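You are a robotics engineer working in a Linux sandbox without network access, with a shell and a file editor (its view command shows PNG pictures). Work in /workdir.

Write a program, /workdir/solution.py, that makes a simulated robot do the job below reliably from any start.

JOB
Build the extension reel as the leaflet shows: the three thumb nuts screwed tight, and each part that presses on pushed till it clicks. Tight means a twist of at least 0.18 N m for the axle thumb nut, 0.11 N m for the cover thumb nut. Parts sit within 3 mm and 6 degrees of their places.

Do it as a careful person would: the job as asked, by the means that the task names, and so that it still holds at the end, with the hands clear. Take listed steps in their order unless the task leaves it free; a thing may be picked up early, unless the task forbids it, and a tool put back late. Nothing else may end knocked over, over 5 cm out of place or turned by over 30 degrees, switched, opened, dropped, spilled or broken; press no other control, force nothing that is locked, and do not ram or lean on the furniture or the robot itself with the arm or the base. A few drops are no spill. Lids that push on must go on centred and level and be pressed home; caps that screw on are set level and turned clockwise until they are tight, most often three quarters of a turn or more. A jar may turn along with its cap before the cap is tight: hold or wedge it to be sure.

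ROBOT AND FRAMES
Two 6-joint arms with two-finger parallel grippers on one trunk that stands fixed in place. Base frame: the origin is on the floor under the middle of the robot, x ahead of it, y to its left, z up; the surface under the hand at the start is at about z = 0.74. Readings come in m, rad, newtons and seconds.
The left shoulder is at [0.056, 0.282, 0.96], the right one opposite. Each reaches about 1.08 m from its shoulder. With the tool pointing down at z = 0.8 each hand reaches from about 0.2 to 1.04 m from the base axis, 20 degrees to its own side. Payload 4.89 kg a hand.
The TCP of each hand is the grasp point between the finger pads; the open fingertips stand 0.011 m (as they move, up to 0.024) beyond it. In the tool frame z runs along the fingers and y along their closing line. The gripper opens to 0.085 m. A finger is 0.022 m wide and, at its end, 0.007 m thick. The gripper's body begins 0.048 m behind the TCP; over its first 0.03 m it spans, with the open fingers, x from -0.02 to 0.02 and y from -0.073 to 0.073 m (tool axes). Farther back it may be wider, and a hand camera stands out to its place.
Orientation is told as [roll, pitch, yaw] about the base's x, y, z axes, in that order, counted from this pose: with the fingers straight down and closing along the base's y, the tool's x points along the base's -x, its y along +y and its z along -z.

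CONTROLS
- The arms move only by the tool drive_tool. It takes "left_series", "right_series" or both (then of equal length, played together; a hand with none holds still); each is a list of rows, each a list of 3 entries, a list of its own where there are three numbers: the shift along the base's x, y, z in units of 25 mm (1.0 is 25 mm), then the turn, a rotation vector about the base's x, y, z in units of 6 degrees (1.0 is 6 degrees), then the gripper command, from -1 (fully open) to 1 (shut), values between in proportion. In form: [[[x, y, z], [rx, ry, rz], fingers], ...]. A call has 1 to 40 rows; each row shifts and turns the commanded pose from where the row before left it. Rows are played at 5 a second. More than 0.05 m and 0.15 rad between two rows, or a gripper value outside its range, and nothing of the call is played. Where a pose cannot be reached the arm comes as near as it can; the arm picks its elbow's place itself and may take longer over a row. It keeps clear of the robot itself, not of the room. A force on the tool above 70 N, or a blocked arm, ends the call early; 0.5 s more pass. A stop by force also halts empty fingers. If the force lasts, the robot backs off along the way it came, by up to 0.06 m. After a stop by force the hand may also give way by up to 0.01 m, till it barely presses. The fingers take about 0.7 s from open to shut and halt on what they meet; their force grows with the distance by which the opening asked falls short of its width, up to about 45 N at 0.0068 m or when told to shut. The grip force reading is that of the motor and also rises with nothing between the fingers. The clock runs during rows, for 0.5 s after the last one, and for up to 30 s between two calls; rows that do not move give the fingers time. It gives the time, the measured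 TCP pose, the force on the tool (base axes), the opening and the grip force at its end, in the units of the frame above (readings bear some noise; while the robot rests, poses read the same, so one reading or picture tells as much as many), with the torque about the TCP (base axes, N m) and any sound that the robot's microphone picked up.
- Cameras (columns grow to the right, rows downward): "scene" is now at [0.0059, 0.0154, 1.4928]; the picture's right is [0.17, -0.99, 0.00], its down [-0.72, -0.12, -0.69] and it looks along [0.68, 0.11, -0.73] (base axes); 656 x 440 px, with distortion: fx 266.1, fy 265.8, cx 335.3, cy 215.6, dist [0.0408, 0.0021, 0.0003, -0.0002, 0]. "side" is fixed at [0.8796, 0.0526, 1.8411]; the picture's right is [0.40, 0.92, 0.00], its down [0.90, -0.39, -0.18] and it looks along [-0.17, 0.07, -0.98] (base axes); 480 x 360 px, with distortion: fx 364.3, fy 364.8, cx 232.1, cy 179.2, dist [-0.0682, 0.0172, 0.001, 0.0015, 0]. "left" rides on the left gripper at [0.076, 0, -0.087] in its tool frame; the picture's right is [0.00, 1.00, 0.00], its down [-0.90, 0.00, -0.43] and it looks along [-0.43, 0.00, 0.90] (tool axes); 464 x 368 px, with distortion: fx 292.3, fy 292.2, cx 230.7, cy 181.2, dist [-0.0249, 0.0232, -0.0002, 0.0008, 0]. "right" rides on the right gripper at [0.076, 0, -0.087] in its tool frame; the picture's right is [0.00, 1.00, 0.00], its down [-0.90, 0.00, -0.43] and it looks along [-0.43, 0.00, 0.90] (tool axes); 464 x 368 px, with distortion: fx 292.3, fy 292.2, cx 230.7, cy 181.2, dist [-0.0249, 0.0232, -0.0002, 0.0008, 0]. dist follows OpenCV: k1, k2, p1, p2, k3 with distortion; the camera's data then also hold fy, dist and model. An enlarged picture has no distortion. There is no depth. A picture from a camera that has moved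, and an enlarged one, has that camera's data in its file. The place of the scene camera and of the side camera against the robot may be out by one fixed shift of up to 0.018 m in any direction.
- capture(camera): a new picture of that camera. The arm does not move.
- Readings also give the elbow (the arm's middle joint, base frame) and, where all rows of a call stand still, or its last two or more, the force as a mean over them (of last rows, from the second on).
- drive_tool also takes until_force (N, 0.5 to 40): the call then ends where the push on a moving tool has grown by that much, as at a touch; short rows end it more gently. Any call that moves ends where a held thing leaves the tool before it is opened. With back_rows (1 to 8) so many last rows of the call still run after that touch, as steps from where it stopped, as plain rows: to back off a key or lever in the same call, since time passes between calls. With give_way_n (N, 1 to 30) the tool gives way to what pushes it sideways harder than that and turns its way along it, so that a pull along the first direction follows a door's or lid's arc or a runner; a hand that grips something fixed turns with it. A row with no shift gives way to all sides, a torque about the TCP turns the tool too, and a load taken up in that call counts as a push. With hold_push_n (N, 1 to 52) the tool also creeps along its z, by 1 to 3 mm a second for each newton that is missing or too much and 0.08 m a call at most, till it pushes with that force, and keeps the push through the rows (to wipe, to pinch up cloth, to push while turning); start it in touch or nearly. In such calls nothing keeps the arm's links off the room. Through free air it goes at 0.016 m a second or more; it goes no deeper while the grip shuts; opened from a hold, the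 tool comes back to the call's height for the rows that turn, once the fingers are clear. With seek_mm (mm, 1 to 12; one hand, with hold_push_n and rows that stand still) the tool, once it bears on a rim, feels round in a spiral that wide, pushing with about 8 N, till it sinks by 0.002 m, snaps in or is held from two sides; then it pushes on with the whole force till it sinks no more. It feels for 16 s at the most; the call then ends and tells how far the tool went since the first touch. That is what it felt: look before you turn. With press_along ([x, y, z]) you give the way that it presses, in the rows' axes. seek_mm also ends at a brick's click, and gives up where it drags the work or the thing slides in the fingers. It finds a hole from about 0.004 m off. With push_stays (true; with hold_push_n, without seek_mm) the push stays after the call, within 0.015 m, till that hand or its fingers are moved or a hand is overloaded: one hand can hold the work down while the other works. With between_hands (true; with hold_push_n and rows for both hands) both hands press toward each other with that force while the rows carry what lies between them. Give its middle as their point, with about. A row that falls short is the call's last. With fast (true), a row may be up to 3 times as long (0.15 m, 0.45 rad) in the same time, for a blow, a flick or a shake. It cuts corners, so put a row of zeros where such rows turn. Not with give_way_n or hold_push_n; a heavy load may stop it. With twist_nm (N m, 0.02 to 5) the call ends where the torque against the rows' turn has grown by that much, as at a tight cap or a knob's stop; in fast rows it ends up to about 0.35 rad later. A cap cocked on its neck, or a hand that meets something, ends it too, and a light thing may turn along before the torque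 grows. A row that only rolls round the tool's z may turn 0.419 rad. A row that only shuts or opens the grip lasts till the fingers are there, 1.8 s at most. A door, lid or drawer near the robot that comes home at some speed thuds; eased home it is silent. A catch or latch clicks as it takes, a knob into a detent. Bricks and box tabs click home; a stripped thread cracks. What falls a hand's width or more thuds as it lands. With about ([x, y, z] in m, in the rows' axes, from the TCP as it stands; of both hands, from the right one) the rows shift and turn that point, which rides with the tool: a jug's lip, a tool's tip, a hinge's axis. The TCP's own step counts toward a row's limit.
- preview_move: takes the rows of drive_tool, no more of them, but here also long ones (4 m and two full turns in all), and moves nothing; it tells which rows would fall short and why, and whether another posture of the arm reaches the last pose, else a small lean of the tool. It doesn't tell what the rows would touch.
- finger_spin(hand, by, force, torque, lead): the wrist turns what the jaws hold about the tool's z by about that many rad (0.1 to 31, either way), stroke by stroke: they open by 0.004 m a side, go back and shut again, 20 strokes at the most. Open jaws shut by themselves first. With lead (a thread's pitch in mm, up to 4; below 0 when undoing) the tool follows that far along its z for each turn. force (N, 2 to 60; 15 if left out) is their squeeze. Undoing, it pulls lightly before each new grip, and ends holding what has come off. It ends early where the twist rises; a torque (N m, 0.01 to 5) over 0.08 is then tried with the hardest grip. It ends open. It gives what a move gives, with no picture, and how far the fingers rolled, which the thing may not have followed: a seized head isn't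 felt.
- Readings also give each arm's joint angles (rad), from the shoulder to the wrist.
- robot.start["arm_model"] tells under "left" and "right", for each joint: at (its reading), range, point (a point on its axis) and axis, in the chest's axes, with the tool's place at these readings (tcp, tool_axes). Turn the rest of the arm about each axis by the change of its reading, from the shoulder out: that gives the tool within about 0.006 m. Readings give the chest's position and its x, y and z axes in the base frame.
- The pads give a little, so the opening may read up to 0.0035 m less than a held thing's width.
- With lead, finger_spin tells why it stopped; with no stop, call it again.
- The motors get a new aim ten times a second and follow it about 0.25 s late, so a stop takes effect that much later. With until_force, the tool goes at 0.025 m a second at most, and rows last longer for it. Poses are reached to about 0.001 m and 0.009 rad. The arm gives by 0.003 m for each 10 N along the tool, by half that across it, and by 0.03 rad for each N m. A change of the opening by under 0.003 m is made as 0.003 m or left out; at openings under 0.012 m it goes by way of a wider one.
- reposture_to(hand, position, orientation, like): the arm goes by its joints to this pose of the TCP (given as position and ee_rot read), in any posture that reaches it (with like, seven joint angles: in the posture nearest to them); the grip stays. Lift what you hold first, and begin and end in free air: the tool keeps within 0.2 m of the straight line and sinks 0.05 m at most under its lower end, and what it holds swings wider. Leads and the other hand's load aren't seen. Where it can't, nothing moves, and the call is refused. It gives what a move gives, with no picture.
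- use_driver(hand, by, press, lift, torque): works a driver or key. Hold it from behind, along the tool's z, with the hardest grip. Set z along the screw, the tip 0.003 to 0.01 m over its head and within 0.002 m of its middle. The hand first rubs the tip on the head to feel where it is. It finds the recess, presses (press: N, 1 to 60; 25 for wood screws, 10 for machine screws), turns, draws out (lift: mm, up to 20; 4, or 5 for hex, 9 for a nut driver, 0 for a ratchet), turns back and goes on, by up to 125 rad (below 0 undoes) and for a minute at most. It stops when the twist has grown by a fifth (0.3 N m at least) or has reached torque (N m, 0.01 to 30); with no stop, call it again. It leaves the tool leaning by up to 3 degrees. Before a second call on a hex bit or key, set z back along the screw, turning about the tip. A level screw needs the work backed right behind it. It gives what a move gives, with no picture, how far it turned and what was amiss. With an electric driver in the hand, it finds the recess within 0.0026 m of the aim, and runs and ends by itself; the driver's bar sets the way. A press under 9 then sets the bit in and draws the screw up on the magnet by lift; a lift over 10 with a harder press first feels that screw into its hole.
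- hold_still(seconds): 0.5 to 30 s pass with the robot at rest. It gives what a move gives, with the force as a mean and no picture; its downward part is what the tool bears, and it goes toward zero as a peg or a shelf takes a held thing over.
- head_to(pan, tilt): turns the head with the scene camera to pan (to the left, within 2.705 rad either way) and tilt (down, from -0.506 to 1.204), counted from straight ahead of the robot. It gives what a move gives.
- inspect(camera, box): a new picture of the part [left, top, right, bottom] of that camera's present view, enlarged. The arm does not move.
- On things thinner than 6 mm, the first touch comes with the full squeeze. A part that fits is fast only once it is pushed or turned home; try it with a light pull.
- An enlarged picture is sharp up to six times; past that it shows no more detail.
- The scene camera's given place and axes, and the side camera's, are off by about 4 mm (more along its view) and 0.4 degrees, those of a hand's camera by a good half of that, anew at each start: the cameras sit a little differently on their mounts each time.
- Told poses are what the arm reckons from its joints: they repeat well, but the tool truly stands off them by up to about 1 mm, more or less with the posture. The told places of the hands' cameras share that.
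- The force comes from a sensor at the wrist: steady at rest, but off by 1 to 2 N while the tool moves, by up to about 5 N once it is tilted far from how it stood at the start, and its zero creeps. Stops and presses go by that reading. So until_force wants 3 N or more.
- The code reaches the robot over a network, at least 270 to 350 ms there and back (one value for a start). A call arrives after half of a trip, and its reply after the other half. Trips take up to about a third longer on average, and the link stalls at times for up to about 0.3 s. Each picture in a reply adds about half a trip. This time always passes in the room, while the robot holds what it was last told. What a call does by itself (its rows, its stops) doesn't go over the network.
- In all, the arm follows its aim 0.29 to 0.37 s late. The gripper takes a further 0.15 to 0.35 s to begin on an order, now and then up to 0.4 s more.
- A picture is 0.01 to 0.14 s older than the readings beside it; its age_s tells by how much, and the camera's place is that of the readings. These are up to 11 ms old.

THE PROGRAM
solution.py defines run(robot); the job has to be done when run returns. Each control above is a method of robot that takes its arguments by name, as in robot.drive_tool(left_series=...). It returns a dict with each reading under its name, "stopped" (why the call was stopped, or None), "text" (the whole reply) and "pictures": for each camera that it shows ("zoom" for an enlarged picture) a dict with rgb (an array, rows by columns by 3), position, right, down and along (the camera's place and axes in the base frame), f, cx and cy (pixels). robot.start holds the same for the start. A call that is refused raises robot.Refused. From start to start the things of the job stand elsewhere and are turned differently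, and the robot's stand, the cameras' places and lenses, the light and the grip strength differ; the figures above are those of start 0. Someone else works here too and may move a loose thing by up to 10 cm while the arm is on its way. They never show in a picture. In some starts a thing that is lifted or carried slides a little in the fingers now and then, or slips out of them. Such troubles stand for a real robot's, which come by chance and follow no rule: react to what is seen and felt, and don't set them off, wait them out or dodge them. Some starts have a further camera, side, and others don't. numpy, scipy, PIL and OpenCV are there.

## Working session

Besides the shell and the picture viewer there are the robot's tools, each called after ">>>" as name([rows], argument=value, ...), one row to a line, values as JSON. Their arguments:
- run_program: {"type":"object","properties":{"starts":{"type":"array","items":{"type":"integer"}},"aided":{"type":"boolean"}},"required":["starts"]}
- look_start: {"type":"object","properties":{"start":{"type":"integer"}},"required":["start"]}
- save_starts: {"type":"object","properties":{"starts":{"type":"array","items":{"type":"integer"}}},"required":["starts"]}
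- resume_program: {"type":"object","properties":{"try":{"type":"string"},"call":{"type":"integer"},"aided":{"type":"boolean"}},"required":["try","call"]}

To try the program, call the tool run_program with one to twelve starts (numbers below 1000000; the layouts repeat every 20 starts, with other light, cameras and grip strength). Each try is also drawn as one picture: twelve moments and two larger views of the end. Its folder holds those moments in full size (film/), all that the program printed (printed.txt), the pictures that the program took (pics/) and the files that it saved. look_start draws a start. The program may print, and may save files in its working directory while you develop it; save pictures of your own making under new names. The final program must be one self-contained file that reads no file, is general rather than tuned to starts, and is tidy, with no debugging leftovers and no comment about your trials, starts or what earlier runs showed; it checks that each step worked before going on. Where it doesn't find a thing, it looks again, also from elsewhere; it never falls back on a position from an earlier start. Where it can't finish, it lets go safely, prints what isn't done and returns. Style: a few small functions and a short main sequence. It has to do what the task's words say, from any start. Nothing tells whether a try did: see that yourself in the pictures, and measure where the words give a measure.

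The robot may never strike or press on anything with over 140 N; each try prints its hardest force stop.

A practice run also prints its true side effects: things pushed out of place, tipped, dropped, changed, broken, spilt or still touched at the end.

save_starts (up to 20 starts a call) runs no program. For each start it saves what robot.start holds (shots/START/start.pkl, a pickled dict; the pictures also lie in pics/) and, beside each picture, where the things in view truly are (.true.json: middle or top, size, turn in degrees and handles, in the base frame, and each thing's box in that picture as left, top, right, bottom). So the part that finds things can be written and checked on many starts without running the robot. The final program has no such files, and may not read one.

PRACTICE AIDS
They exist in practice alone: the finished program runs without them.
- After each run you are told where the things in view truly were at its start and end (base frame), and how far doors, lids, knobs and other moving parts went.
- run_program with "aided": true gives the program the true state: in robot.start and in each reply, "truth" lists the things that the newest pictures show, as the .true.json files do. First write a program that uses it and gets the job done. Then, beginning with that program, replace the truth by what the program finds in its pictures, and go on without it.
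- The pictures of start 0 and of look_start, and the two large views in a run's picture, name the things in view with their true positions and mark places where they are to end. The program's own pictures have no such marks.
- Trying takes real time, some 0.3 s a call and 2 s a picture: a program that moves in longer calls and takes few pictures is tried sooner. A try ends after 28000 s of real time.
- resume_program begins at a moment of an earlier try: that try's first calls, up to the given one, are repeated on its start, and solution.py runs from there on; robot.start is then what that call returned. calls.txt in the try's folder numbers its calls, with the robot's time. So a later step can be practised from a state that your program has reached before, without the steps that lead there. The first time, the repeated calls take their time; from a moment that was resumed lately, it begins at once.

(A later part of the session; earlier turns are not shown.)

```bash
cd /workdir && cat dev/p1_geom.py dev/p2_kin.py dev/p3_vision.py
```

```text
"""Builds the extension reel: finds each part by its edges, stands it up if it lies, and fits it."""
import functools
import itertools
from dataclasses import dataclass

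import cv2
import numpy as np
from scipy.ndimage import gaussian_filter
from scipy.spatial import ConvexHull

MM = 1e-3
X, Y, Z = np.eye(3)
DOWN = np.diag([-1.0, 1.0, -1.0])


# ---------------------------------------------------------------- poses

def unit(v):
    return np.asarray(v, float) / (np.linalg.norm(v) + 1e-12)


def turn(vector):
    return cv2.Rodrigues(np.asarray(vector, float))[0]


def turn_vector(rotation):
    return cv2.Rodrigues(np.ascontiguousarray(rotation))[0].ravel()


def turn_onto(a, b):
    """The least rotation that takes direction a to direction b."""
    axis = np.cross(a, b)
    if np.linalg.norm(axis) < 1e-9:
        return np.eye(3) if np.dot(a, b) > 0 else turn(np.pi * unit(np.cross(a, [0.6, 0.7, 0.4])))
    return turn(unit(axis) * np.arctan2(np.linalg.norm(axis), np.dot(a, b)))


def pose(place=(0, 0, 0), rotation=np.eye(3)):
    result = np.eye(4)
    result[:3, :3], result[:3, 3] = rotation, place
    return result


def inverse(p):
    return pose(-p[:3, :3].T @ p[:3, 3], p[:3, :3].T)


def moved(p, points):
    return np.asarray(points) @ p[:3, :3].T + p[:3, 3]


def shifted(p, by):
    return pose(p[:3, 3] + by, p[:3, :3])


def nudged(p, step):
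    """Pose p after a shift (first three numbers) and a turn about its own origin (last three)."""
    return pose(p[:3, 3] + step[:3], turn(step[3:6]) @ p[:3, :3])


def difference(a, b):
    """The step that nudges pose b into pose a."""
    return np.r_[a[:3, 3] - b[:3, 3], turn_vector(a[:3, :3] @ b[:3, :3].T)]


def tilt_of(p):
    return np.degrees(np.arccos(np.clip(p[2, 2], -1, 1)))


def yaw_of(p):
    return np.arctan2(p[1, 0] - p[0, 1], p[0, 0] + p[1, 1])


def levelled(p):
    return pose(p[:3, 3], turn(Z * yaw_of(p)))


# ---------------------------------------------------------------- shapes (given in mm)

def ring(radius, z, at=(0, 0)):
    angles = np.linspace(0, 2 * np.pi, 96 if radius > 25 else 48 if radius > 5 else 24, endpoint=False)
    radius *= 1 + (np.pi / len(angles)) ** 2 / 3
    return np.c_[at[0] + radius * np.cos(angles), at[1] + radius * np.sin(angles), np.full(len(angles), z)] * MM


def lathe(*profile, at=(0, 0)):
    return np.vstack([ring(radius, z, at) for radius, z in profile])


def rounded(radius, z, fillet):
    """The profile of a top edge at (radius, z) that is rounded off."""
    return [(radius - fillet * (1 - np.cos(a)), z - fillet * (1 - np.sin(a))) for a in np.linspace(0, np.pi / 2, 5)]


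def oblong(length, width, z, at=(0, 0)):
    return np.array([(at[0] + a * length / 2, at[1] + b * width / 2, z)
                     for a, b in ((1, 1), (-1, 1), (-1, -1), (1, -1))]) * MM


def block(length, width, foot, top, at=(0, 0), fillet=0.0, chamfer=0.0):
    corners = np.array(list(itertools.product((-1, 1), repeat=3)))
    ball = [unit(v) for v in itertools.product((0, 1, 2), repeat=3) if 2 in v]
    cuts = [fillet * (1 - v) for v in ball] if fillet else chamfer * (1 - np.eye(3)) if chamfer else [0]
    half = np.array([length, width, top - foot]) / 2
    return (np.vstack([corners * (half - cut) for cut in cuts]) + [*at, (foot + top) / 2]) * MM


def tube(inner, outer, foot, top):
    """A round wall, as convex pieces."""
    walls = np.stack([ring(radius, z) for radius in (inner, outer) for z in (foot, top)])
    return [walls[:, np.arange(k, k + 7, 3) % 96].reshape(-1, 3) for k in range(0, 96, 6)]


def on_side(line, x):
    """A flat line set upright on the face at x."""
    return np.c_[np.full(len(line), x * MM), line[:, 0] * np.sign(x), line[:, 1]]


def on_foot(line):
    return line[::-1]


def faces_of(points):
    planes = ConvexHull(points).equations
    return planes[np.unique(np.round(planes, 4), axis=0, return_index=True)[1]]


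def crosses(faces, eye, points, slack=0.15 * MM):
    """Whether the line of sight from the eye to each point passes through a convex solid."""
    start = faces[:, :3] @ eye + faces[:, 3] + slack
    slope = (points - eye) @ faces[:, :3].T + 1e-12
    hit = -start / slope
    enter = np.where(slope < 0, hit, 0).max(1)
    leave = np.where(slope > 0, hit, 1).min(1)
    return enter < leave


class Shape:
    """Convex solids whose outlines show, closed lines (holes, rims) that show from their open side,
    and further convex bulk that only takes up room."""

    def __init__(self, solids=(), lines=(), bulk=()):
        self.solids, self.lines, self.body = list(solids), list(lines), [*solids, *bulk]
        self.faces = [faces_of(solid) for solid in self.body]
        self.points = np.vstack([*solids, *lines])
        self.middle = (self.points.min(0) + self.points.max(0)) / 2
        self.radius = np.linalg.norm(self.points - self.middle, axis=1).max()

    def edges(self, eye, spacing):
        """Points on the edges that show from the eye (own frame), and the edges' directions there."""
        sight = turn_onto(unit(self.middle - eye), Z)
        found = []
        for index, solid in enumerate(self.solids):
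            seen = (solid - eye) @ sight.T
            outline = solid[cv2.convexHull((seen[:, :2] / seen[:, 2:]).astype(np.float32), returnPoints=False).ravel()]
            found.append((*along(outline, spacing), index))
        for line in self.lines:
            if np.cross(line[1] - line[0], line[2] - line[1]) @ (eye - line[0]) > 0:
                found.append((*along(line, spacing), -1))
        points, ways = (np.vstack([f[k] for f in found] + [np.zeros((0, 3))]) for k in (0, 1))
        owner = np.concatenate([np.full(len(f[0]), f[2]) for f in found] + [[]])
        shows = np.ones(len(points), bool)
        for index, faces in enumerate(self.faces):
            other = shows & (owner != index)
            shows[other] = ~crosses(faces, eye, points[other])
        return points[shows], ways[shows]


def along(loop, spacing):
    steps = np.roll(loop, -1, axis=0) - loop
    lengths = np.linalg.norm(steps, axis=1) + 1e-12
    ends = np.cumsum(lengths)
    count = max(4, int(ends[-1] / spacing))
    at = (np.arange(count) + 0.5) * ends[-1] / count
    index = np.searchsorted(ends, at)
    ways = steps[index] / lengths[index, None]
    return loop[index] + ways * (at - ends[index] + lengths[index])[:, None], ways


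# ---------------------------------------------------------------- the arms' geometry

PAN_AXIS = np.array([0.06, 0.42, 0.96])
UPPER_ARM, FOREARM, SIDESTEP, WRIST, HAND = 0.425, 0.392, 0.134, 0.100, 0.242
JOINT_LOW = np.array([-1.3, -0.9, 0.30, -0.9, 0.30, -2.95])
JOINT_HIGH = np.array([1.6, 1.6, 2.65, 4.0, 2.84, 2.95])
CAMERA = pose([0.0757, 0, -0.0863], turn(Y * -0.4451) @ turn(Z * np.pi / 2))
MIRROR = {"left": np.eye(4), "right": np.diag([1.0, -1.0, 1.0, 1.0])}


def posture(side, hands):
    """For a stack of hand poses: joint angles (NaN where out of reach), and points along the arm."""
    hands = MIRROR[side] @ np.reshape(hands, (-1, 4, 4)) @ MIRROR[side]
    fingers = hands[:, :3, 2]
    knuckle = hands[:, :3, 3] - HAND * fingers - PAN_AXIS
    with np.errstate(invalid="ignore"):
        pan = -np.arctan2(knuckle[:, 1], knuckle[:, 0]) - np.arcsin(SIDESTEP / np.hypot(*knuckle[:, :2].T))
        ahead, aside = np.c_[np.cos(pan), -np.sin(pan), 0 * pan], np.c_[np.sin(pan), np.cos(pan), 0 * pan]
        link = np.cross(fingers, aside)
        link /= np.linalg.norm(link, axis=1)[:, None]
        wrist = knuckle - WRIST * link
        out, up = (wrist * ahead).sum(1), wrist[:, 2]
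        elbow = np.arccos((out ** 2 + up ** 2 - UPPER_ARM ** 2 - FOREARM ** 2) / (2 * UPPER_ARM * FOREARM))
    lift = np.arctan2(out, up) - np.arctan2(FOREARM * np.sin(elbow), UPPER_ARM + FOREARM * np.cos(elbow))
    pitch = lift + elbow - np.arctan2(-link[:, 2], (link * ahead).sum(1))
    lean = np.arccos(-(fingers * aside).sum(1))
    roll = np.arctan2(-(hands[:, :3, 1] * link).sum(1), -(hands[:, :3, 0] * link).sum(1))
    angles = np.c_[pan, lift, elbow, pitch, lean, roll]
    angles[~((angles > JOINT_LOW) & (angles < JOINT_HIGH)).all(1)] = np.nan
    bend = UPPER_ARM * (np.sin(lift)[:, None] * ahead + np.cos(lift)[:, None] * Z)
    motor = wrist + SIDESTEP * aside
    bones = np.stack([bend, (bend + motor) / 2, motor, wrist, knuckle, knuckle + 0.07 * fingers], axis=1)
    return angles, (bones + PAN_AXIS) * MIRROR[side].diagonal()[:3]


def hand_rotation(side, angles):
    pan, lift, elbow, pitch, lean, roll = angles
    rotation = turn(-Z * pan) @ turn(Y * (lift + elbow - pitch)) @ turn(X * (lean - np.pi / 2)) @ turn(Z * roll) @ DOWN
    return MIRROR[side][:3, :3] @ rotation @ MIRROR[side][:3, :3]


# ---------------------------------------------------------------- seeing

class View:
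    """An undistorted picture, its camera, and the convex things that stand in its way."""

    def __init__(self, picture, mount=np.eye(4)):
        u, _, v = np.linalg.svd(np.array([picture[key] for key in ("right", "down", "along")], float).T)
        self.told = pose(picture["position"], u @ v)
        self.camera = self.told @ mount
        self.f, self.centre = picture["f"], np.array([picture["cx"], picture["cy"]])
        self.image = cv2.GaussianBlur(picture["rgb"].astype(np.float32), (0, 0), 0.7)
        self.size = np.array(self.image.shape[1::-1])
        self.screens, self.slopes = [], {}

    def project(self, points):
        seen = moved(inverse(self.camera), points)
        return seen[..., :2] / seen[..., 2:] * self.f + self.centre

    def scale(self, point):
        """Pixels per metre at a point."""
        return self.f / moved(inverse(self.camera), point)[2]

    def shows(self, points):
        pixels = self.project(points)
        clear = ((pixels > 3) & (pixels < self.size - 4)).all(1)
        for faces in self.screens:
            clear[clear] = ~crosses(faces, self.camera[:3, 3], points[clear])
        return clear

    def outline(self, shape, p, gap=5):
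        """The shape's visible edge points at pose p, about gap pixels apart: places, pixels and normals."""
        points, ways = shape.edges(moved(inverse(p), self.camera[:3, 3]), gap / self.scale(moved(p, shape.middle)))
        points, ahead = moved(p, points), moved(p, points + ways * 1e-4)
        clear = self.shows(points)
        pixels = self.project(points[clear])
        normals = (self.project(ahead[clear]) - pixels)[:, ::-1] * [1, -1]
        return points[clear], pixels, normals / (np.linalg.norm(normals, axis=1)[:, None] + 1e-12)

    def directions(self, shrink):
        """The picture's edge directions as (cos, sin) of twice their angle, fading where edges are faint."""
        if shrink not in self.slopes:
            small = cv2.resize(np.sqrt(self.image + 4), None, fx=1 / shrink, fy=1 / shrink, interpolation=cv2.INTER_AREA)
            gy, gx = np.gradient(cv2.GaussianBlur(small, (0, 0), 0.6), axis=(0, 1))
            xx, yy, xy = (gx * gx).sum(2), (gy * gy).sum(2), (gx * gy).sum(2)
            field = np.dstack([xx - yy, 2 * xy]) / (xx + yy + 6 * np.median(xx + yy) + 0.004)[..., None]
            self.slopes[shrink] = cv2.GaussianBlur(field, (0, 0), 0.6)
        return self.slopes[shrink]

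    def agreement(self, pixels, normals, shrink, reach=0):
        """How well the picture's edges follow these edge points, summed, for all shifts within reach."""
        field = np.pad(self.directions(shrink), ((reach + 1,) * 2, (reach + 1,) * 2, (0, 0)))
        windows = np.lib.stride_tricks.sliding_window_view(field, (2 * reach + 1,) * 2, axis=(0, 1))
        column, row = np.round((pixels + 0.5) / shrink + 0.5).astype(int).T
        doubled = np.c_[normals[:, 0] ** 2 - normals[:, 1] ** 2, 2 * normals[:, 0] * normals[:, 1]]
        return np.tensordot(doubled.astype(np.float32), windows[row, column], 2)

    def nearest_edges(self, pixels, normals, reach):
        """How far the picture's edge lies from each point along its normal, and how distinct it is."""
        offsets = np.arange(-reach - 2, reach + 2.1, 0.5)
        profile = 0
        for aside in (-2.4, -1.2, 0, 1.2, 2.4):
            at = (pixels + aside * normals[:, ::-1] * [1, -1])[:, None] + offsets[:, None] * normals[:, None]
            profile += cv2.remap(self.image, at.astype(np.float32), None, cv2.INTER_LINEAR, None, cv2.BORDER_REPLICATE) / 5
        slope = np.linalg.norm(profile[:, 4:] - profile[:, :-4], axis=2)
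        before, here, after, offsets = slope[:, :-2], slope[:, 1:-1], slope[:, 2:], offsets[3:-3]
        merit = (here >= before) * (here > after) * np.sqrt(here) * np.exp(-0.8 * (offsets / reach) ** 2)
        best = np.arange(len(pixels)), merit.argmax(1)
        a, b, c, found = before[best], here[best], after[best], merit[best] > 0
        return offsets[best[1]] + found * 0.25 * (a - c) / np.minimum(a - 2 * b + c, -1e-6), found * b / (b + 6)


def edge_equations(shape, p, view, reach, snap):
    """Linear equations for a step of the pose (6 columns) and of the camera on its mount (6 more)."""
    points, pixels, normals = view.outline(shape, p)
    if len(points) < 4:
        return np.zeros((0, 12)), np.zeros(0), np.zeros(0)
    scale, jump = view.scale(points.mean(0)), np.zeros(2)
    if snap:
        cells = int(snap * scale / 2) + 1
        votes = view.agreement(pixels, normals, 2, cells)
        jump = 2.0 * (np.array(np.unravel_index(votes.argmax(), votes.shape))[::-1] - cells)
    span = max(2, round(reach * scale))
    offsets, weights = view.nearest_edges(pixels + jump, normals, span)
    seen = moved(inverse(view.camera), points)
    local = np.c_[normals, -(normals * seen[:, :2]).sum(1) / seen[:, 2]] * view.f / seen[:, 2:]
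    pull = local @ view.camera[:3, :3].T
    rows = np.c_[pull, np.cross(points - p[:3, 3], pull), -local, -np.cross(seen, local)]
    return rows / span, (offsets + normals @ jump) / span, weights


def refine(shape, p, views, freedom, reaches=(2, 1.2, 0.7, 0.4, 0.25), snap=0.0, calibrate=False):
    """Moves pose p till the shape's edges lie on the pictures' edges; freedom is the covariance of p.

    With calibrate, the views' camera is also moved on its mount."""
    start, stiffness = p, np.zeros((12, 12))
    stiffness[:6, :6] = np.linalg.inv(freedom)
    stiffness[6:, 6:] = np.diag(1 / np.repeat([0.003, 0.006], 3) ** 2 if calibrate else np.full(6, 1e16))
    for index, reach in enumerate(reaches):
        blocks = [edge_equations(shape, p, view, reach * MM, snap * (index == 0)) for view in views]
        rows, offsets, weights = (np.concatenate(column) for column in zip(*blocks))
        mount = difference(inverse(views[0].told) @ views[0].camera, np.eye(4))
        back, step, trust = np.r_[difference(start, p), -mount * calibrate], np.zeros(12), weights
        for _ in range(5):
            step = np.linalg.solve(rows.T @ (rows * trust[:, None]) + stiffness, rows.T @ (trust * offsets) + stiffness @ back)
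            trust = weights / (1 + ((offsets - rows @ step) / 0.25) ** 2)
        p = nudged(p, step)
        for view in views if calibrate else ():
            view.camera = view.camera @ nudged(np.eye(4), step[6:])
    return p


def freedom(shift, angle, axes=np.eye(3)):
    """A pose's covariance from its spread along (mm) and about (degrees) three axes."""
    spread = np.r_[np.ones(3) * shift * MM, np.radians(np.ones(3) * angle)]
    frame = np.kron(np.eye(2), axes)
    return frame @ np.diag(spread ** 2) @ frame.T


def support(shape, p, views):
    """The share of the shape's edges that the pictures bear out, and a score that also grows with their length."""
    votes, count = 0.0, 0
    for view in views:
        _, pixels, normals = view.outline(shape, p, 3)
        votes, count = votes + view.agreement(pixels, normals, 2).sum(), count + len(pixels)
    return votes / (count + 10), votes - 0.25 * count


def guess(shape, rotations, middle, views, across, heights):
    """The rotation, and the place near this middle, that suit the pictures best."""
    cell = across / 12
    steps = np.arange(-across, across + cell / 2, cell)
    shifts = np.stack(np.meshgrid(steps, steps, np.arange(-heights, heights + cell / 2, cell)), -1).reshape(-1, 3)
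    layouts = []
    for view in views:
        shrink = max(1, round(cell * view.scale(middle)))
        cells = np.round((view.project(middle + shifts) - view.project(middle)) / shrink).astype(int)
        layouts.append((view, shrink, np.abs(cells).max(), cells))
    found = []
    for rotation in rotations:
        p, total = pose(middle - rotation @ shape.middle, rotation), 0
        for view, shrink, reach, cells in layouts:
            _, pixels, normals = view.outline(shape, p, 2.5 * shrink)
            total += view.agreement(pixels, normals, shrink, reach)[cells[:, 1] + reach, cells[:, 0] + reach] - 0.15 * len(pixels)
        found.append((total.max(), shifted(p, shifts[total.argmax()])))
    return max(found, key=lambda entry: entry[0])[1]
```

```bash
cd /workdir && cat dev/p4_parts.py dev/p5_world.py
```

```text
# ---------------------------------------------------------------- the kit
# A part's frame sits in the middle of its foot, with z up, x toward the handle and y to the left, as built.

STUDS = ((56, 0), (-56, 0))
SHAPES = {
    "shell": Shape(
        [lathe((8, 8.5), (8, 35.1), (7, 36.1)), lathe((3.95, 36.1), (3.95, 50.3), (3, 51.6))],
        [ring(3, 51.6), ring(7, 36.1), ring(92.8, 52.8), ring(88.6, 52.8), oblong(12.7, 22.7, 21.7, (-104.5, 0)),
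         *[oblong(9.7, 9.7, 23.5, (124, y)) for y in (45, -45)]],
        [*tube(88.8, 92.8, 0, 52.8), lathe((90, 0), (90, 8.5)), block(23.4, 33.4, 0, 21.7, (-104.5, 0)),
         *[block(50, 20, 0, 23.5, (111, y)) for y in (45, -45)]]),
    "bearing bush": Shape(
        [lathe((19, 0), (19, 2.5)), lathe((12.95, 2.5), (12.95, 25.1), (11.6, 26.7))],
        [ring(8.4, 26.7), on_foot(ring(8.4, 0))]),
    "reel drum": Shape(
        [lathe((85, 0), (85, 2.4)), lathe((17.5, 2.4), (17.5, 22.4)),
         *[lathe((2.47, 40.9), (2.47, 55.6), (1.5, 57), at=at) for at in STUDS]],
        [ring(57.4, 40.9), ring(53.85, 40.9), ring(13.5, 22.4), *[ring(1.5, 57, at) for at in STUDS]],
        tube(53.9, 57.4, 2.4, 40.9)),
    "axle washer": Shape([lathe((15.5, 0), (15.5, 1.8))], [ring(4.3, 1.8), on_foot(ring(4.3, 0))]),
    "axle thumb nut": Shape(
        [lathe((12.5, 0), (12.5, 4)), lathe((15.25, 4), (15.25, 12.5), (14.1, 14))],
        [ring(4.3, 14), on_foot(ring(4.3, 0)), on_foot(ring(12.5, 0))]),
    "carrying handle": Shape(
        [block(20, 114, 15, 35, fillet=5), *[block(8.9, 8.9, 0, 15, (0, y)) for y in (45, -45)]]),
    "lead guide": Shape(
        [block(12, 22, 0, 40, fillet=2)], [on_side(ring(4.65, 0, (0, 27)), x) for x in (6, -6)]),
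    "drum cover": Shape(
        [lathe((93.6, 0), (93.6, 3), (92.1, 4.5)), lathe((4, 4.5), (4, 20.2), (3, 21), at=(0, -70)),
         block(54.2, 54.2, 4.5, 20, chamfer=0.8), block(22.6, 26.7, 4.5, 14, (0, 66.2), chamfer=0.8)],
        [*[ring(3.15, 4.5, at) for at in STUDS], oblong(46.7, 46.7, 20), oblong(16.7, 20.7, 14, (0, 66.2)),
         ring(3, 21, (0, -70))]),
    "cover thumb nut": Shape(
        [lathe((8, 0), (8, 4)), lathe((9.93, 4), (9.93, 22.4), (9, 24))],
        [ring(2.78, 24), ring(9, 24), on_foot(ring(2.78, 0)), on_foot(ring(8, 0))]),
    "thermal cutout": Shape([block(16, 20, 0, 22, fillet=1.8), lathe((3, 22), (3, 28), (2, 29))]),
    "reset button": Shape([lathe((7, 0), *rounded(7, 12.4, 2))], [on_foot(ring(3.3, 0))]),
    "crank grip": Shape(
        [lathe((9.4, 0), (9.4, 17.3)), lathe((9.4, 17.3), (10.9, 21), *rounded(10.9, 30.7, 4))], [on_foot(ring(4.3, 0))]),
    "socket module": Shape(
        [block(46, 46, 0, 28, fillet=2.5)],
        [oblong(8.7, 4.7, 28, (11.1, 0)), oblong(4.7, 7.1, 28, (-11.1, 11.1)), oblong(4.7, 7.1, 28, (-11.1, -11.1))]),
    "board": Shape(
        [block(300, 800, -12, 0), block(26, 62, 0, 18, (-110, -320)), block(46, 8, 0, 8, (35, 357))], [],
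        [block(1200, 100, -12, 900, (0, -730)), block(250, 300, -12, 60, (375, 510)), block(250, 300, -12, 60, (375, -530))]),
    "leaflet": Shape(
        [], [np.array([(0, 210, 4), (0, -210, 4), (150, -210, 264), (150, 210, 264)]) * MM],
        [block(195 - x, 420, 0, (x + 10) * 1.76, (97.5 + x / 2, 0)) for x in range(0, 150, 10)]),
}
AXLE_TOP = np.array([0, 0, 51.6]) * MM
WHITE, GREY, BLACK, ORANGE = (0.5, 0.03, -0.05), (0.2, 0.02, 0), (-0.9, 0.03, -0.02), (-0.3, 0.72, -0.3)
BLUE, BRASS, RED = (-0.2, -0.35, 0.41), (-0.4, 0.24, -0.72), (-0.4, 1.0, -0.1)
PALE = WHITE, GREY


@dataclass(frozen=True)
class Part:
    """How a part looks, is held and is fitted; lengths are in mm."""
    tint: tuple          # log brightness, red and blue against the board's grey
    alike: int           # in how many turns about its z it fits the same
    widths: tuple        # across x and across y where the pads bear; 0 where they may not
    zone: tuple          # the heights between which the pads bear
    floor: float         # the lowest that the fingertips may reach
    base: str            # what it goes onto
    seat: tuple          # where its foot ends there
    entry: float         # how far above the seat it first meets something
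    finish: str          # "lay", "press" or "screw"
    pitch: float = 0.0
    twist: float = 0.0


ROUND = 24
PARTS = {
    "bearing bush": Part(WHITE, ROUND, (0, 26), (6, 25), 4.5, "shell", (0, 0, 8.5), 27.6, "press"),
    "reel drum": Part(ORANGE, 2, (0, 35), (8, 22), 7, "shell", (0, 0, 11), 24, "press"),
    "axle washer": Part(WHITE, ROUND, (0, 31), (0, 1.8), -1.5, "shell", (0, 0, 36.1), 15.5, "lay"),
    "axle thumb nut": Part(BLUE, ROUND, (0, 30.5), (4.5, 12.5), 0, "shell", (0, 0, 37.9), 13.7, "screw", 1.25, 0.18),
    "carrying handle": Part(BLACK, 2, (20, 0), (20, 30), 15, "shell", (124, 0, 8.5), 15, "press"),
    "lead guide": Part(GREY, 2, (12, 22), (2, 38), 0, "shell", (-104.5, 0, 8), 13.7, "press"),
    "drum cover": Part(ORANGE, 1, (54.2, 54.2), (9, 19), 7.5, "reel drum", (0, 0, 41.8), 15.2, "press"),
    "cover thumb nut 1": Part(BRASS, ROUND, (0, 19.9), (13, 22), 0, "reel drum", (56, 0, 46.3), 10.7, "screw", 0.8, 0.11),
    "cover thumb nut 2": Part(BRASS, ROUND, (0, 19.9), (13, 22), 0, "reel drum", (-56, 0, 46.3), 10.7, "screw", 0.8, 0.11),
    "thermal cutout": Part(BLACK, 2, (16, 20), (2, 20), 0, "drum cover", (0, 66.2, 4.5), 9.5, "press"),
    "reset button": Part(RED, ROUND, (0, 14), (1, 10), -7.5, "thermal cutout", (0, 0, 22), 7, "press"),
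    "crank grip": Part(BLACK, ROUND, (0, 21.8), (19, 27), 0, "drum cover", (0, -70, 4.5), 16.5, "press"),
    "socket module": Part(WHITE, 1, (46, 46), (3, 26), 0, "drum cover", (0, 0, 4.5), 15.5, "press"),
}
FACES = {"up": np.eye(3), "broad": turn(Y * np.pi / 2), "narrow": turn(X * np.pi / 2), "down": turn(Y * np.pi)}


def shape_of(name):
    return SHAPES[name.rstrip(" 12")]


def kin_of(name):
    """The parts that colour alone does not tell from this one."""
    return [other for other, part in PARTS.items() if part.tint == PARTS[name].tint or {part.tint, PARTS[name].tint} == {*PALE}]


def resting_rotations(name):
    """The ways in which a loose part may stand, lie or lean, each turned to all sides."""
    if PARTS[name].tint == ORANGE:
        return [[turn(Z * angle) for angle in np.radians(np.arange(0, 360, 5))]]
    yaws = [turn(Z * angle) for angle in np.radians(np.arange(0, 360, 15))]
    if PARTS[name].alike != ROUND:
        leans = [np.eye(3), *[turn(0.33 * way) for way in (X, -X, Y, -Y)]]
        return [[yaw @ lean @ face for yaw in yaws] for face in FACES.values() for lean in leans]
    return [[FACES["up"]], [FACES["down"]], *[[yaw @ turn(Y * tilt) for yaw in yaws] for tilt in np.radians(np.arange(18, 170, 18))]]


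def recognise(name, views, spot, across):
    """The pose near the spot in which the part suits the pictures best."""
    shape, fine = shape_of(name), freedom(3, 10)
    size = across / 12 / MM

    def best(poses, reaches, count):
        fits = [refine(shape, p, views, fine, reaches) for p in poses]
        return sorted(fits, key=lambda p: -support(shape, p, views)[1])[:count]

    tries = [guess(shape, group, spot, views, across, 0.012) for group in resting_rotations(name)]
    p = best(best(tries, (2 * size, 1.2 * size, 0.7 * size), 3), (1.2, 0.7, 0.4), 1)[0]
    flips = [turn(vector * np.pi) for vector in (0 * Z, X, Y, Z, Z / 2, -Z / 2)]
    return best([p @ pose(shape.middle - flip @ shape.middle, flip) for flip in flips], (2, 1.2, 0.7, 0.4, 0.25), 1)[0]

# ---------------------------------------------------------------- the room to move in

CELL, CORNER = 2 * MM, np.array([-0.2, -1.2])
BOARD_THICKNESS = 12 * MM


def fingertip(width):
    """How far the fingertips stand beyond the TCP at an opening."""
    return np.sqrt(0.05715 ** 2 - (width / 2 - 0.006) ** 2) - 0.033


def gripper_boxes(width):
    """The gripper as boxes in the tool frame: pads, their backs and their links first, then the body and camera."""
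    half, tip = width / 2 / MM, fingertip(width) / MM
    fingers = [(22, 7, tip - 38, tip, half + 3.5), (16, 7, tip - 38, tip - 6, half + 10), (28, 32, tip - 58, tip - 38, half + 14)]
    return [*[block(*box, (0, side * y)) for *box, y in fingers for side in (1, -1)],
            block(40, 146, -100, -62), block(40, 40, -100, -48), block(93, 80, -150, -80, (-6.5, 0)),
            block(40, 32, -115, -80, (82, 0))]


def skin(points, gap):
    """Points on the surface of the box that bounds these."""
    axes = [np.linspace(a, b, int(np.ceil((b - a) / gap)) + 1) for a, b in zip(points.min(0), points.max(0))]
    grid = np.stack(np.meshgrid(*axes), -1).reshape(-1, 3)
    return grid[((grid == grid.min(0)) | (grid == grid.max(0))).any(1)]


class Terrain:
    """The heights of all that stands on the table."""

    def __init__(self, places, table):
        self.table = table
        self.heights = np.full((1200, 850), table, np.float32)
        bodies = [moved(p, solid) for name, p in places.items() for solid in shape_of(name).body]
        for solid in sorted(bodies, key=lambda points: points[:, 2].max()):
            outline = cv2.convexHull(np.round((solid[:, :2] - CORNER) / CELL * 16).astype(np.int32))
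            cv2.fillConvexPoly(self.heights, outline, float(solid[:, 2].max()), shift=4)
        self.widened = {0: self.heights}

    def height(self, points, margin=0):
        """The greatest height within a margin (in cells) of each point."""
        if margin not in self.widened:
            self.widened[margin] = cv2.dilate(self.heights, np.ones((2 * margin + 1,) * 2))
        column, row = np.moveaxis(np.round(np.nan_to_num(points[..., :2] - CORNER) / CELL).astype(int), -1, 0)
        return self.widened[margin][row.clip(0, 1199), column.clip(0, 849)]

    def gap(self, poses, points, margin):
        """For each pose, the least height of these points over the terrain."""
        gaps = [np.zeros(0)]
        for first in range(0, len(poses), 500):
            some = poses[first:first + 500]
            placed = points @ some[:, :3, :3].transpose(0, 2, 1) + some[:, None, :3, 3]
            gaps.append((placed[..., 2] - self.height(placed, margin)).min(1))
        return np.concatenate(gaps)

    def clearance(self, side, hands, width, margin=1):
        """For each hand pose, the gripper's least height over the terrain; -1 where the arm cannot be there."""
        hands = np.reshape(hands, (-1, 4, 4))
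        angles, bones = posture(side, hands)
        fits = ~np.isnan(angles).any(1) & (bones[..., 2] - 0.065 > self.height(bones, 42)).all(1)
        boxes, result = gripper_boxes(width), np.full(len(hands), -1.0)
        fingers = np.vstack([skin(box, 6 * MM) for box in boxes[:4]])
        body = np.vstack([skin(box, 18 * MM) for box in boxes[4:]])
        result[fits] = np.minimum(self.gap(hands[fits], fingers, margin), self.gap(hands[fits], body, margin + 4) - 3 * MM)
        return result

    def in_sight(self, eyes, targets):
        rays = targets[..., None, :] + (eyes - targets)[..., None, :] * np.linspace(0.2, 1, 30)[:, None] ** 2
        return (rays[..., 2] > self.height(rays)).all(-1)


class Chart:
    """The colours of the work place seen from above, for telling where a part may lie."""

    def __init__(self, places, terrain, views):
        self.points = moved(places["board"], np.mgrid[-0.19:0.3:CELL, -0.6:0.6:CELL, :1].transpose(3, 1, 2, 0)[0])
        self.points[..., 2] = terrain.height(self.points)
        self.board = np.abs(self.points[..., 2] - places["board"][2, 3]) < MM
        above, layers = self.points + 6 * MM * Z, []
        for view in views:
            seen = view.shows(above.reshape(-1, 3)).reshape(self.board.shape)
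            seen[seen] = terrain.in_sight(view.camera[:3, 3], above[seen])
            logs = cv2.remap(np.log(view.image + 8), view.project(above).astype(np.float32), None, cv2.INTER_LINEAR)
            tints = np.dstack([logs.mean(2), logs[..., 0] - logs[..., 1], logs[..., 2] - logs[..., 1]])
            grey = seen & self.board & (np.abs(tints[..., 1]) < 0.2)
            if grey.sum() > 500:
                layers.append(np.where(seen[..., None], tints - np.median(tints[grey], axis=0), np.nan))
        self.tints = np.array(layers)

    def under(self, places, names, over=0.0):
        return Terrain({name: places[name] for name in names if name in places}, 0).height(self.points, 4) > over

    def contrast(self, places):
        """How much each point of the bare board differs in brightness from the board around it."""
        bare = self.board & ~self.under(places, PARTS) & (np.abs(self.tints[..., 2]) < 0.15)
        light = np.nan_to_num(self.tints[..., 0])
        sums, counts = (gaussian_filter(layers, (0, 10, 10)) for layers in (light * bare, 1.0 * bare))
        return np.where(self.board, 1 - np.exp(-((light - sums / (counts + 1e-6)) / 0.15) ** 2), 1)

    def spots(self, name, places):
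        """Yields the spots that look most like the part, leaving out those that known things account for."""
        tint, radius = PARTS[name].tint, shape_of(name).radius
        spread = np.array([0.25 if tint in PALE else 0.5, 0.13, 0.13])
        likeness = np.exp(-0.5 * (((self.tints - tint) / spread) ** 2).sum(-1)) * (self.contrast(places) if tint in PALE else 1)
        likeness = np.nansum(likeness, axis=0) / np.isfinite(likeness).sum(0).clip(1)
        likeness *= ~self.under(places, ["leaflet", *kin_of(name), *["shell"] * (tint == BLACK)])
        likeness *= ~self.under(places, ["board"], places["board"][2, 3] + 0.04)
        blobs = gaussian_filter(likeness, radius / CELL / 2) - gaussian_filter(likeness, radius / CELL * 1.5)
        while blobs.max() > 0.03:
            spot = self.points[np.unravel_index(blobs.argmax(), blobs.shape)]
            blobs[np.linalg.norm(self.points[..., :2] - spot[:2], axis=2) < max(radius, 0.02)] = 0
            yield spot
```

```bash
cd /workdir && cat dev/p6_arm.py dev/p7_plan.py
```

```text
# ---------------------------------------------------------------- one arm

OPEN = 0.085
REST = np.zeros(6)


class Trouble(Exception):
    """A step did not work out."""


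class Arm:
    def __init__(self, robot, side):
        self.robot, self.side, self.reading = robot, side, robot.start
        self.opening = OPEN
        self.mount = np.eye(4)
        self.skew = np.zeros(6)
        self.load = np.zeros((0, 3))
        self.home = pose([0.45, 0.5, 1.05] if side == "left" else [0.42, -0.33, 1.05], DOWN)
        picture = robot.start["pictures"][side]
        self.lens = picture["f"], np.array([picture["cx"], picture["cy"]]), np.array(picture["rgb"].shape[1::-1])

    def read(self, name):
        return np.array(self.reading[f"{self.side}_{name}"])

    @property
    def hand(self):
        """The TCP's pose, in the frame in which the hand's camera is told."""
        roll, pitch, yaw = self.read("ee_rot")
        return nudged(pose(self.read("position"), turn(Z * yaw) @ turn(Y * pitch) @ turn(X * roll) @ DOWN), self.skew)

    def play(self, steps, **options):
        """Plays steps (shift and turn in the base frame); returns why they were stopped, if they were."""
        grip = float(np.clip(1 - 2 * self.opening / OPEN, -1, 1))
        rows = [[(step[:3] / 0.025).tolist(), (step[3:] / np.radians(6)).tolist(), grip] for step in steps]
        for first in range(0, len(rows), 40):
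            self.reading = self.robot.drive_tool(**{f"{self.side}_series": rows[first:first + 40]}, **options)
            if self.reading["stopped"]:
                break
        return self.reading["stopped"]

    def way(self, start, goal, stride):
        """Poses on the straight line from start to goal, turning as the joints would."""
        first, last = posture(self.side, [start, goal])[0]
        swing = np.linalg.norm(difference(goal, start)[3:])
        by_joints = not np.isnan(first + last).any() and np.abs(last - first).max() > 0.3
        if by_joints:
            swing = max(np.linalg.norm(turn_vector(hand_rotation(self.side, first + (last - first) * (t + 0.1))
                                                   @ hand_rotation(self.side, first + (last - first) * t).T))
                        for t in (0, 0.3, 0.6, 0.9)) * 10
        count = int(max(np.linalg.norm(goal[:3, 3] - start[:3, 3]) / stride, swing / 0.135)) + 1
        poses = [nudged(start, difference(goal, start) * k / count) for k in range(1, count)]
        for k, p in enumerate(poses if by_joints else (), 1):
            p[:3, :3] = hand_rotation(self.side, first + (last - first) * k / count)
        return [*poses, goal]

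    def move(self, *goals, stride=0.045, **options):
        """Goes straight through the goals."""
        poses = [self.hand]
        for goal in goals:
            poses += [*self.way(poses[-1], goal, stride), goal]
        return self.play([difference(b, a) for a, b in zip(poses, poses[1:])], **options)

    def settle(self, goal):
        """Takes out what is left of the way to the goal."""
        for _ in range(3):
            error = difference(goal, self.hand)
            note('settle', error[:3] * 1e3, np.degrees(error[3:])) # DEV
            if np.linalg.norm(error[:3]) < 0.2 * MM and np.linalg.norm(error[3:]) < 0.005:
                return
            self.move(goal)

    def feel(self, goal, force, stride=2 * MM):
        """Goes slowly toward the goal; tells whether the hand met something on the way."""
        return bool(self.move(goal, stride=stride, until_force=force))

    def room(self, terrain, hands):
        """The clearance that gripper and load have in passing through these poses."""
        hands = np.reshape(hands, (-1, 4, 4))
        gaps = terrain.clearance(self.side, hands, float(self.read("grip_width")), 4)
        return np.minimum(gaps, terrain.gap(hands, self.load, 4)) if len(self.load) else gaps

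    def travel(self, terrain, goal):
        """Goes to the goal over all that stands in between."""
        start = self.hand
        needed = min(0.025, self.room(terrain, [start, goal]).min() - 2 * MM)
        for lift, pull in sorted(itertools.product((0, 0.03, 0.06, 0.1, 0.16), (0, 0.04, 0.1, 0.2)), key=sum):
            level = max(start[2, 3], goal[2, 3]) + lift
            stops = [shifted(p, [-pull, 0, level - p[2, 3]]) for p in (start, goal)] if lift or pull else []
            poses = [p for a, b in zip([start, *stops], [*stops, goal]) for p in self.way(a, b, 0.01)]
            if self.room(terrain, poses).min() >= max(needed, -0.5):
                stopped = self.move(*stops, goal)
                if stopped:
                    raise Trouble(f"the {self.side} arm was {stopped}")
                return
        raise Trouble(f"the {self.side} arm found no free way")

    def fingers(self, opening):
        self.opening = min(opening, OPEN)
        self.play([REST])

    def look(self, target, radius):
        """A picture of what lies within the radius of the target."""
        f, centre, size = self.lens
        seen = moved(inverse(self.hand @ CAMERA @ self.mount), target)
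        half = np.minimum(max(f * radius / seen[2], size[1] / 12) * size / size[1], size / 2)
        middle = np.clip(seen[:2] / seen[2] * f + centre, half, size - half)
        box = np.round(np.r_[middle - half, middle + half]).astype(int).tolist()
        view = View(self.robot.inspect(camera=self.side, box=box)["pictures"]["zoom"], self.mount)
        view.hand = view.told @ inverse(CAMERA)
        self.skew = self.skew + difference(view.hand, self.hand)
        view.screens = view.fingers = self.screens()
        return view

    def screens(self):
        return [faces_of(moved(self.hand, box)) for box in gripper_boxes(float(self.read("grip_width")))[:6]]

    def vantages(self, terrain, target, distance, count):
        """Reachable hand poses that look at the target from different sides, a steep one first."""
        options = []
        for yaw, pitch in itertools.product(np.radians(np.arange(-150, 151, 30)), (0.25, 0, -0.3)):
            axes = turn(Z * yaw) @ turn(Y * pitch) @ DOWN @ CAMERA[:3, :3]
            options.append(pose(target - distance * axes @ unit([0, -0.12, 1]), axes) @ inverse(CAMERA))
        options = np.array(options)
        eyes = (options @ CAMERA)[:, :3, 3]
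        usable = self.room(terrain, options) > 0.02
        cost = np.where(usable, 0.0, np.inf) + 2 * ~terrain.in_sight(eyes, target)
        cost += 0.2 * np.abs(np.nan_to_num(posture(self.side, options)[0][:, 5]))
        rays, chosen = (eyes - target) / distance, []
        for _ in range(count):
            apart = np.arccos((rays @ rays[chosen].T).clip(-1, 1)).min(1) if chosen else rays[:, 2]
            chosen.append(np.argmin(cost - 2.5 * apart.clip(0, 0.85 if chosen else 1)))
        if not usable.any():
            raise Trouble(f"the {self.side} arm cannot look at {np.round(target, 2)}")
        return options[chosen]

    def survey(self, terrain, sights, count=2):
        """Pictures of each sight (a point and a radius) from several sides."""
        middle = np.mean([point for point, _ in sights], axis=0)
        spread = max(np.linalg.norm(point - middle) + radius for point, radius in sights)
        views = []
        for vantage in self.vantages(terrain, middle, 0.19 + min(spread, 0.1), count):
            self.travel(terrain, vantage)
            views += [self.look(point, radius) for point, radius in sights]
        return views



# ---------------------------------------------------------------- choosing a grip

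SLACK = 8 * MM
LEANS = np.radians(np.arange(-168.75, 181, 11.25))


@dataclass
class Move:
    """A part's way from where it is to a target, in one grip of one arm."""
    cost: float
    arm: Arm
    width: float
    grip: np.ndarray      # the hand in the part's frame
    start: np.ndarray     # the part's pose before
    target: np.ndarray    # and after


def grips_across(face, leans, floor):
    """Hand poses whose pads close along y on a face (corners in mm), by where their tips are, and how poor a hold each is."""
    (left, low), (right, high) = np.array(face) * MM
    points = np.mgrid[left:right:9j, :1, low:high:16j].reshape(3, -1).T
    tips = np.mgrid[-13.5:14:1.5, :1, max(floor, face[0][1] - 14):face[1][1] + 11:1.5].reshape(3, -1).T * MM
    plenty = max(1, (high - low) * max(right - left, 12 * MM) / (200 * MM ** 2))
    hands, costs = [], []
    for lean in leans:
        axes = turn(Y * lean) @ DOWN
        across, _, ahead = np.moveaxis((points - tips[:, None]) @ axes, -1, 0)
        borne = (np.abs(across) < 10 * MM) & (ahead < -MM) & (ahead > -0.036)
        hold = (borne.mean(1) * plenty).clip(0, 1) ** (0.5 if right > left else 1)
        off_middle = np.abs((across * borne).sum(1) / borne.sum(1).clip(1)) + 0.5 * np.abs(tips[:, 0])
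        good = (hold > 0.35) & (off_middle < 12 * MM) & (tips[:, 2] - 11 * MM * abs(np.sin(lean)) > (floor - 0.1) * MM)
        hands += [pose(tip, axes) for tip in tips[good]]
        costs += list((3 * (1 - hold) + 80 * off_middle + 10 * (-ahead.min(1)))[good])
    return np.array(hands), np.array(costs)


@functools.cache
def grips_on(name):
    """For each way of closing on a part's sides: the width, hand poses in the part's frame, and their costs."""
    part, ways = PARTS[name], []
    for quarter in range(max(1, 4 // part.alike)):
        breadth, width = np.roll(part.widths, quarter)
        half = np.clip(breadth / 2 - 2, 0, 9)
        if width:
            hands, costs = grips_across(((-half, part.zone[0]), (half, part.zone[1])),
                                        [0] if part.tint == ORANGE else LEANS, part.floor)
            ways.append((width * MM, pose(rotation=turn(Z * quarter * np.pi / 2)) @ hands @ pose(-Z * fingertip(width * MM)), costs))
    return ways


@functools.cache
def end_grips_on(name):
    """The same for closing on a part's foot and top."""
    part, height = PARTS[name], 2 * shape_of(name).middle[2]
    foot, aside = (15 * MM, 24 * MM) if name == "carrying handle" else (0, 0)
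    half = min(filter(None, part.widths)) / 2 - 2
    hands, costs = grips_across(((-half, -half), (half, half)), [0] if part.alike == ROUND else LEANS, -99)
    hands = pose([0, aside, (height + foot) / 2], turn(X * np.pi / 2)) @ hands
    return [(height - foot, hands @ pose(-Z * fingertip(height - foot), turn(Z * roll)), costs + 1) for roll in (0, np.pi)]


def turned_alike(name, p):
    """The poses of a part that do not differ from p; of a round part that leans, one has its y level."""
    count = PARTS[name].alike
    first = np.arctan2(p[2, 1], p[2, 0]) if count == ROUND and tilt_of(p) % 172 > 8 else 0
    return np.array([p @ pose(rotation=turn(Z * (first + 2 * np.pi * k / count))) for k in range(count)])


def hand_costs(arm, terrain, hands, width, give=0.0, steepness=1.0):
    """How awkward each of these hand poses is; infinite where the fingers would need more than give of room."""
    shape, hands = hands.shape[:-2], hands.reshape(-1, 4, 4)
    tilt = np.arccos((-hands[:, 2, 2]).clip(-1, 1))
    pads = np.vstack(gripper_boxes(width)[:2] + gripper_boxes(width + SLACK)[:2])
    gaps = np.full(len(hands), -1.0)
    some = (tilt < 1.25) & (np.abs(hands[:, 2, 1]) < 0.6)
    gaps[some] = terrain.gap(hands[some], pads, 1)
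    some = gaps > 1.5 * MM - give
    gaps[some] = np.minimum(gaps[some], terrain.clearance(arm.side, hands[some], width + SLACK))
    some = gaps > 1.5 * MM - give
    raised = hands[some] + pose(0.05 * Z) - pose()
    angles, room = posture(arm.side, raised)[0], gaps[some] / MM
    costs = np.full(len(hands), np.inf)
    costs[some] = (steepness * (tilt[some] / 0.8) ** 2 + 6 * hands[some, 2, 1] ** 2
                   + 0.15 * (4 - room).clip(0) + 0.3 * (1.5 - room).clip(0)
                   + 0.05 * angles[:, 5] ** 2 + 3 * (0.6 - angles[:, 2]).clip(0) + 2 * (np.abs(angles[:, 4] - 1.57) - 0.9).clip(0))
    return np.nan_to_num(costs, nan=np.inf, posinf=np.inf).reshape(shape)


def target_costs(arm, terrain, name, targets, grips, width, seating):
    """What it costs to bring the part to each target in each grip."""
    part, hands = PARTS[name], targets @ grips[:, None]
    if not seating:
        return hand_costs(arm, terrain, hands, width, max(0, 1.5 - part.floor) * MM, 0.7)
    costs = hand_costs(arm, terrain, hands, width, (part.entry - 3) * MM, 8)
    costs[grips[:, 2, 2] > -0.8] = np.inf
    if part.finish == "screw":
        costs[(grips[:, 2, 2] > -0.999) | (np.abs(grips[:, 0, 3]) > 0.1 * MM)] = np.inf
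    return costs


def best_move(arms, terrain, name, p, targets, seating, ways):
    """The least awkward way to take the part from pose p to one of the targets, or None."""
    starts, moves = turned_alike(name, p), []
    for arm, (width, grips, costs) in itertools.product(arms, ways):
        picking = hand_costs(arm, terrain, starts @ grips[:, None], width) + costs[:, None]
        usable = np.isfinite(picking).any(1)
        grips, picking = grips[usable], picking[usable]
        if usable.any():
            placing = target_costs(arm, terrain, name, targets, grips, width, seating)
            totals = picking.min(1) + placing.min(1)
            k = totals.argmin()
            moves.append(Move(totals[k], arm, width, grips[k], starts[picking[k].argmin()], targets[placing[k].argmin()]))
    return min((move for move in moves if np.isfinite(move.cost)), key=lambda move: move.cost, default=None)
```

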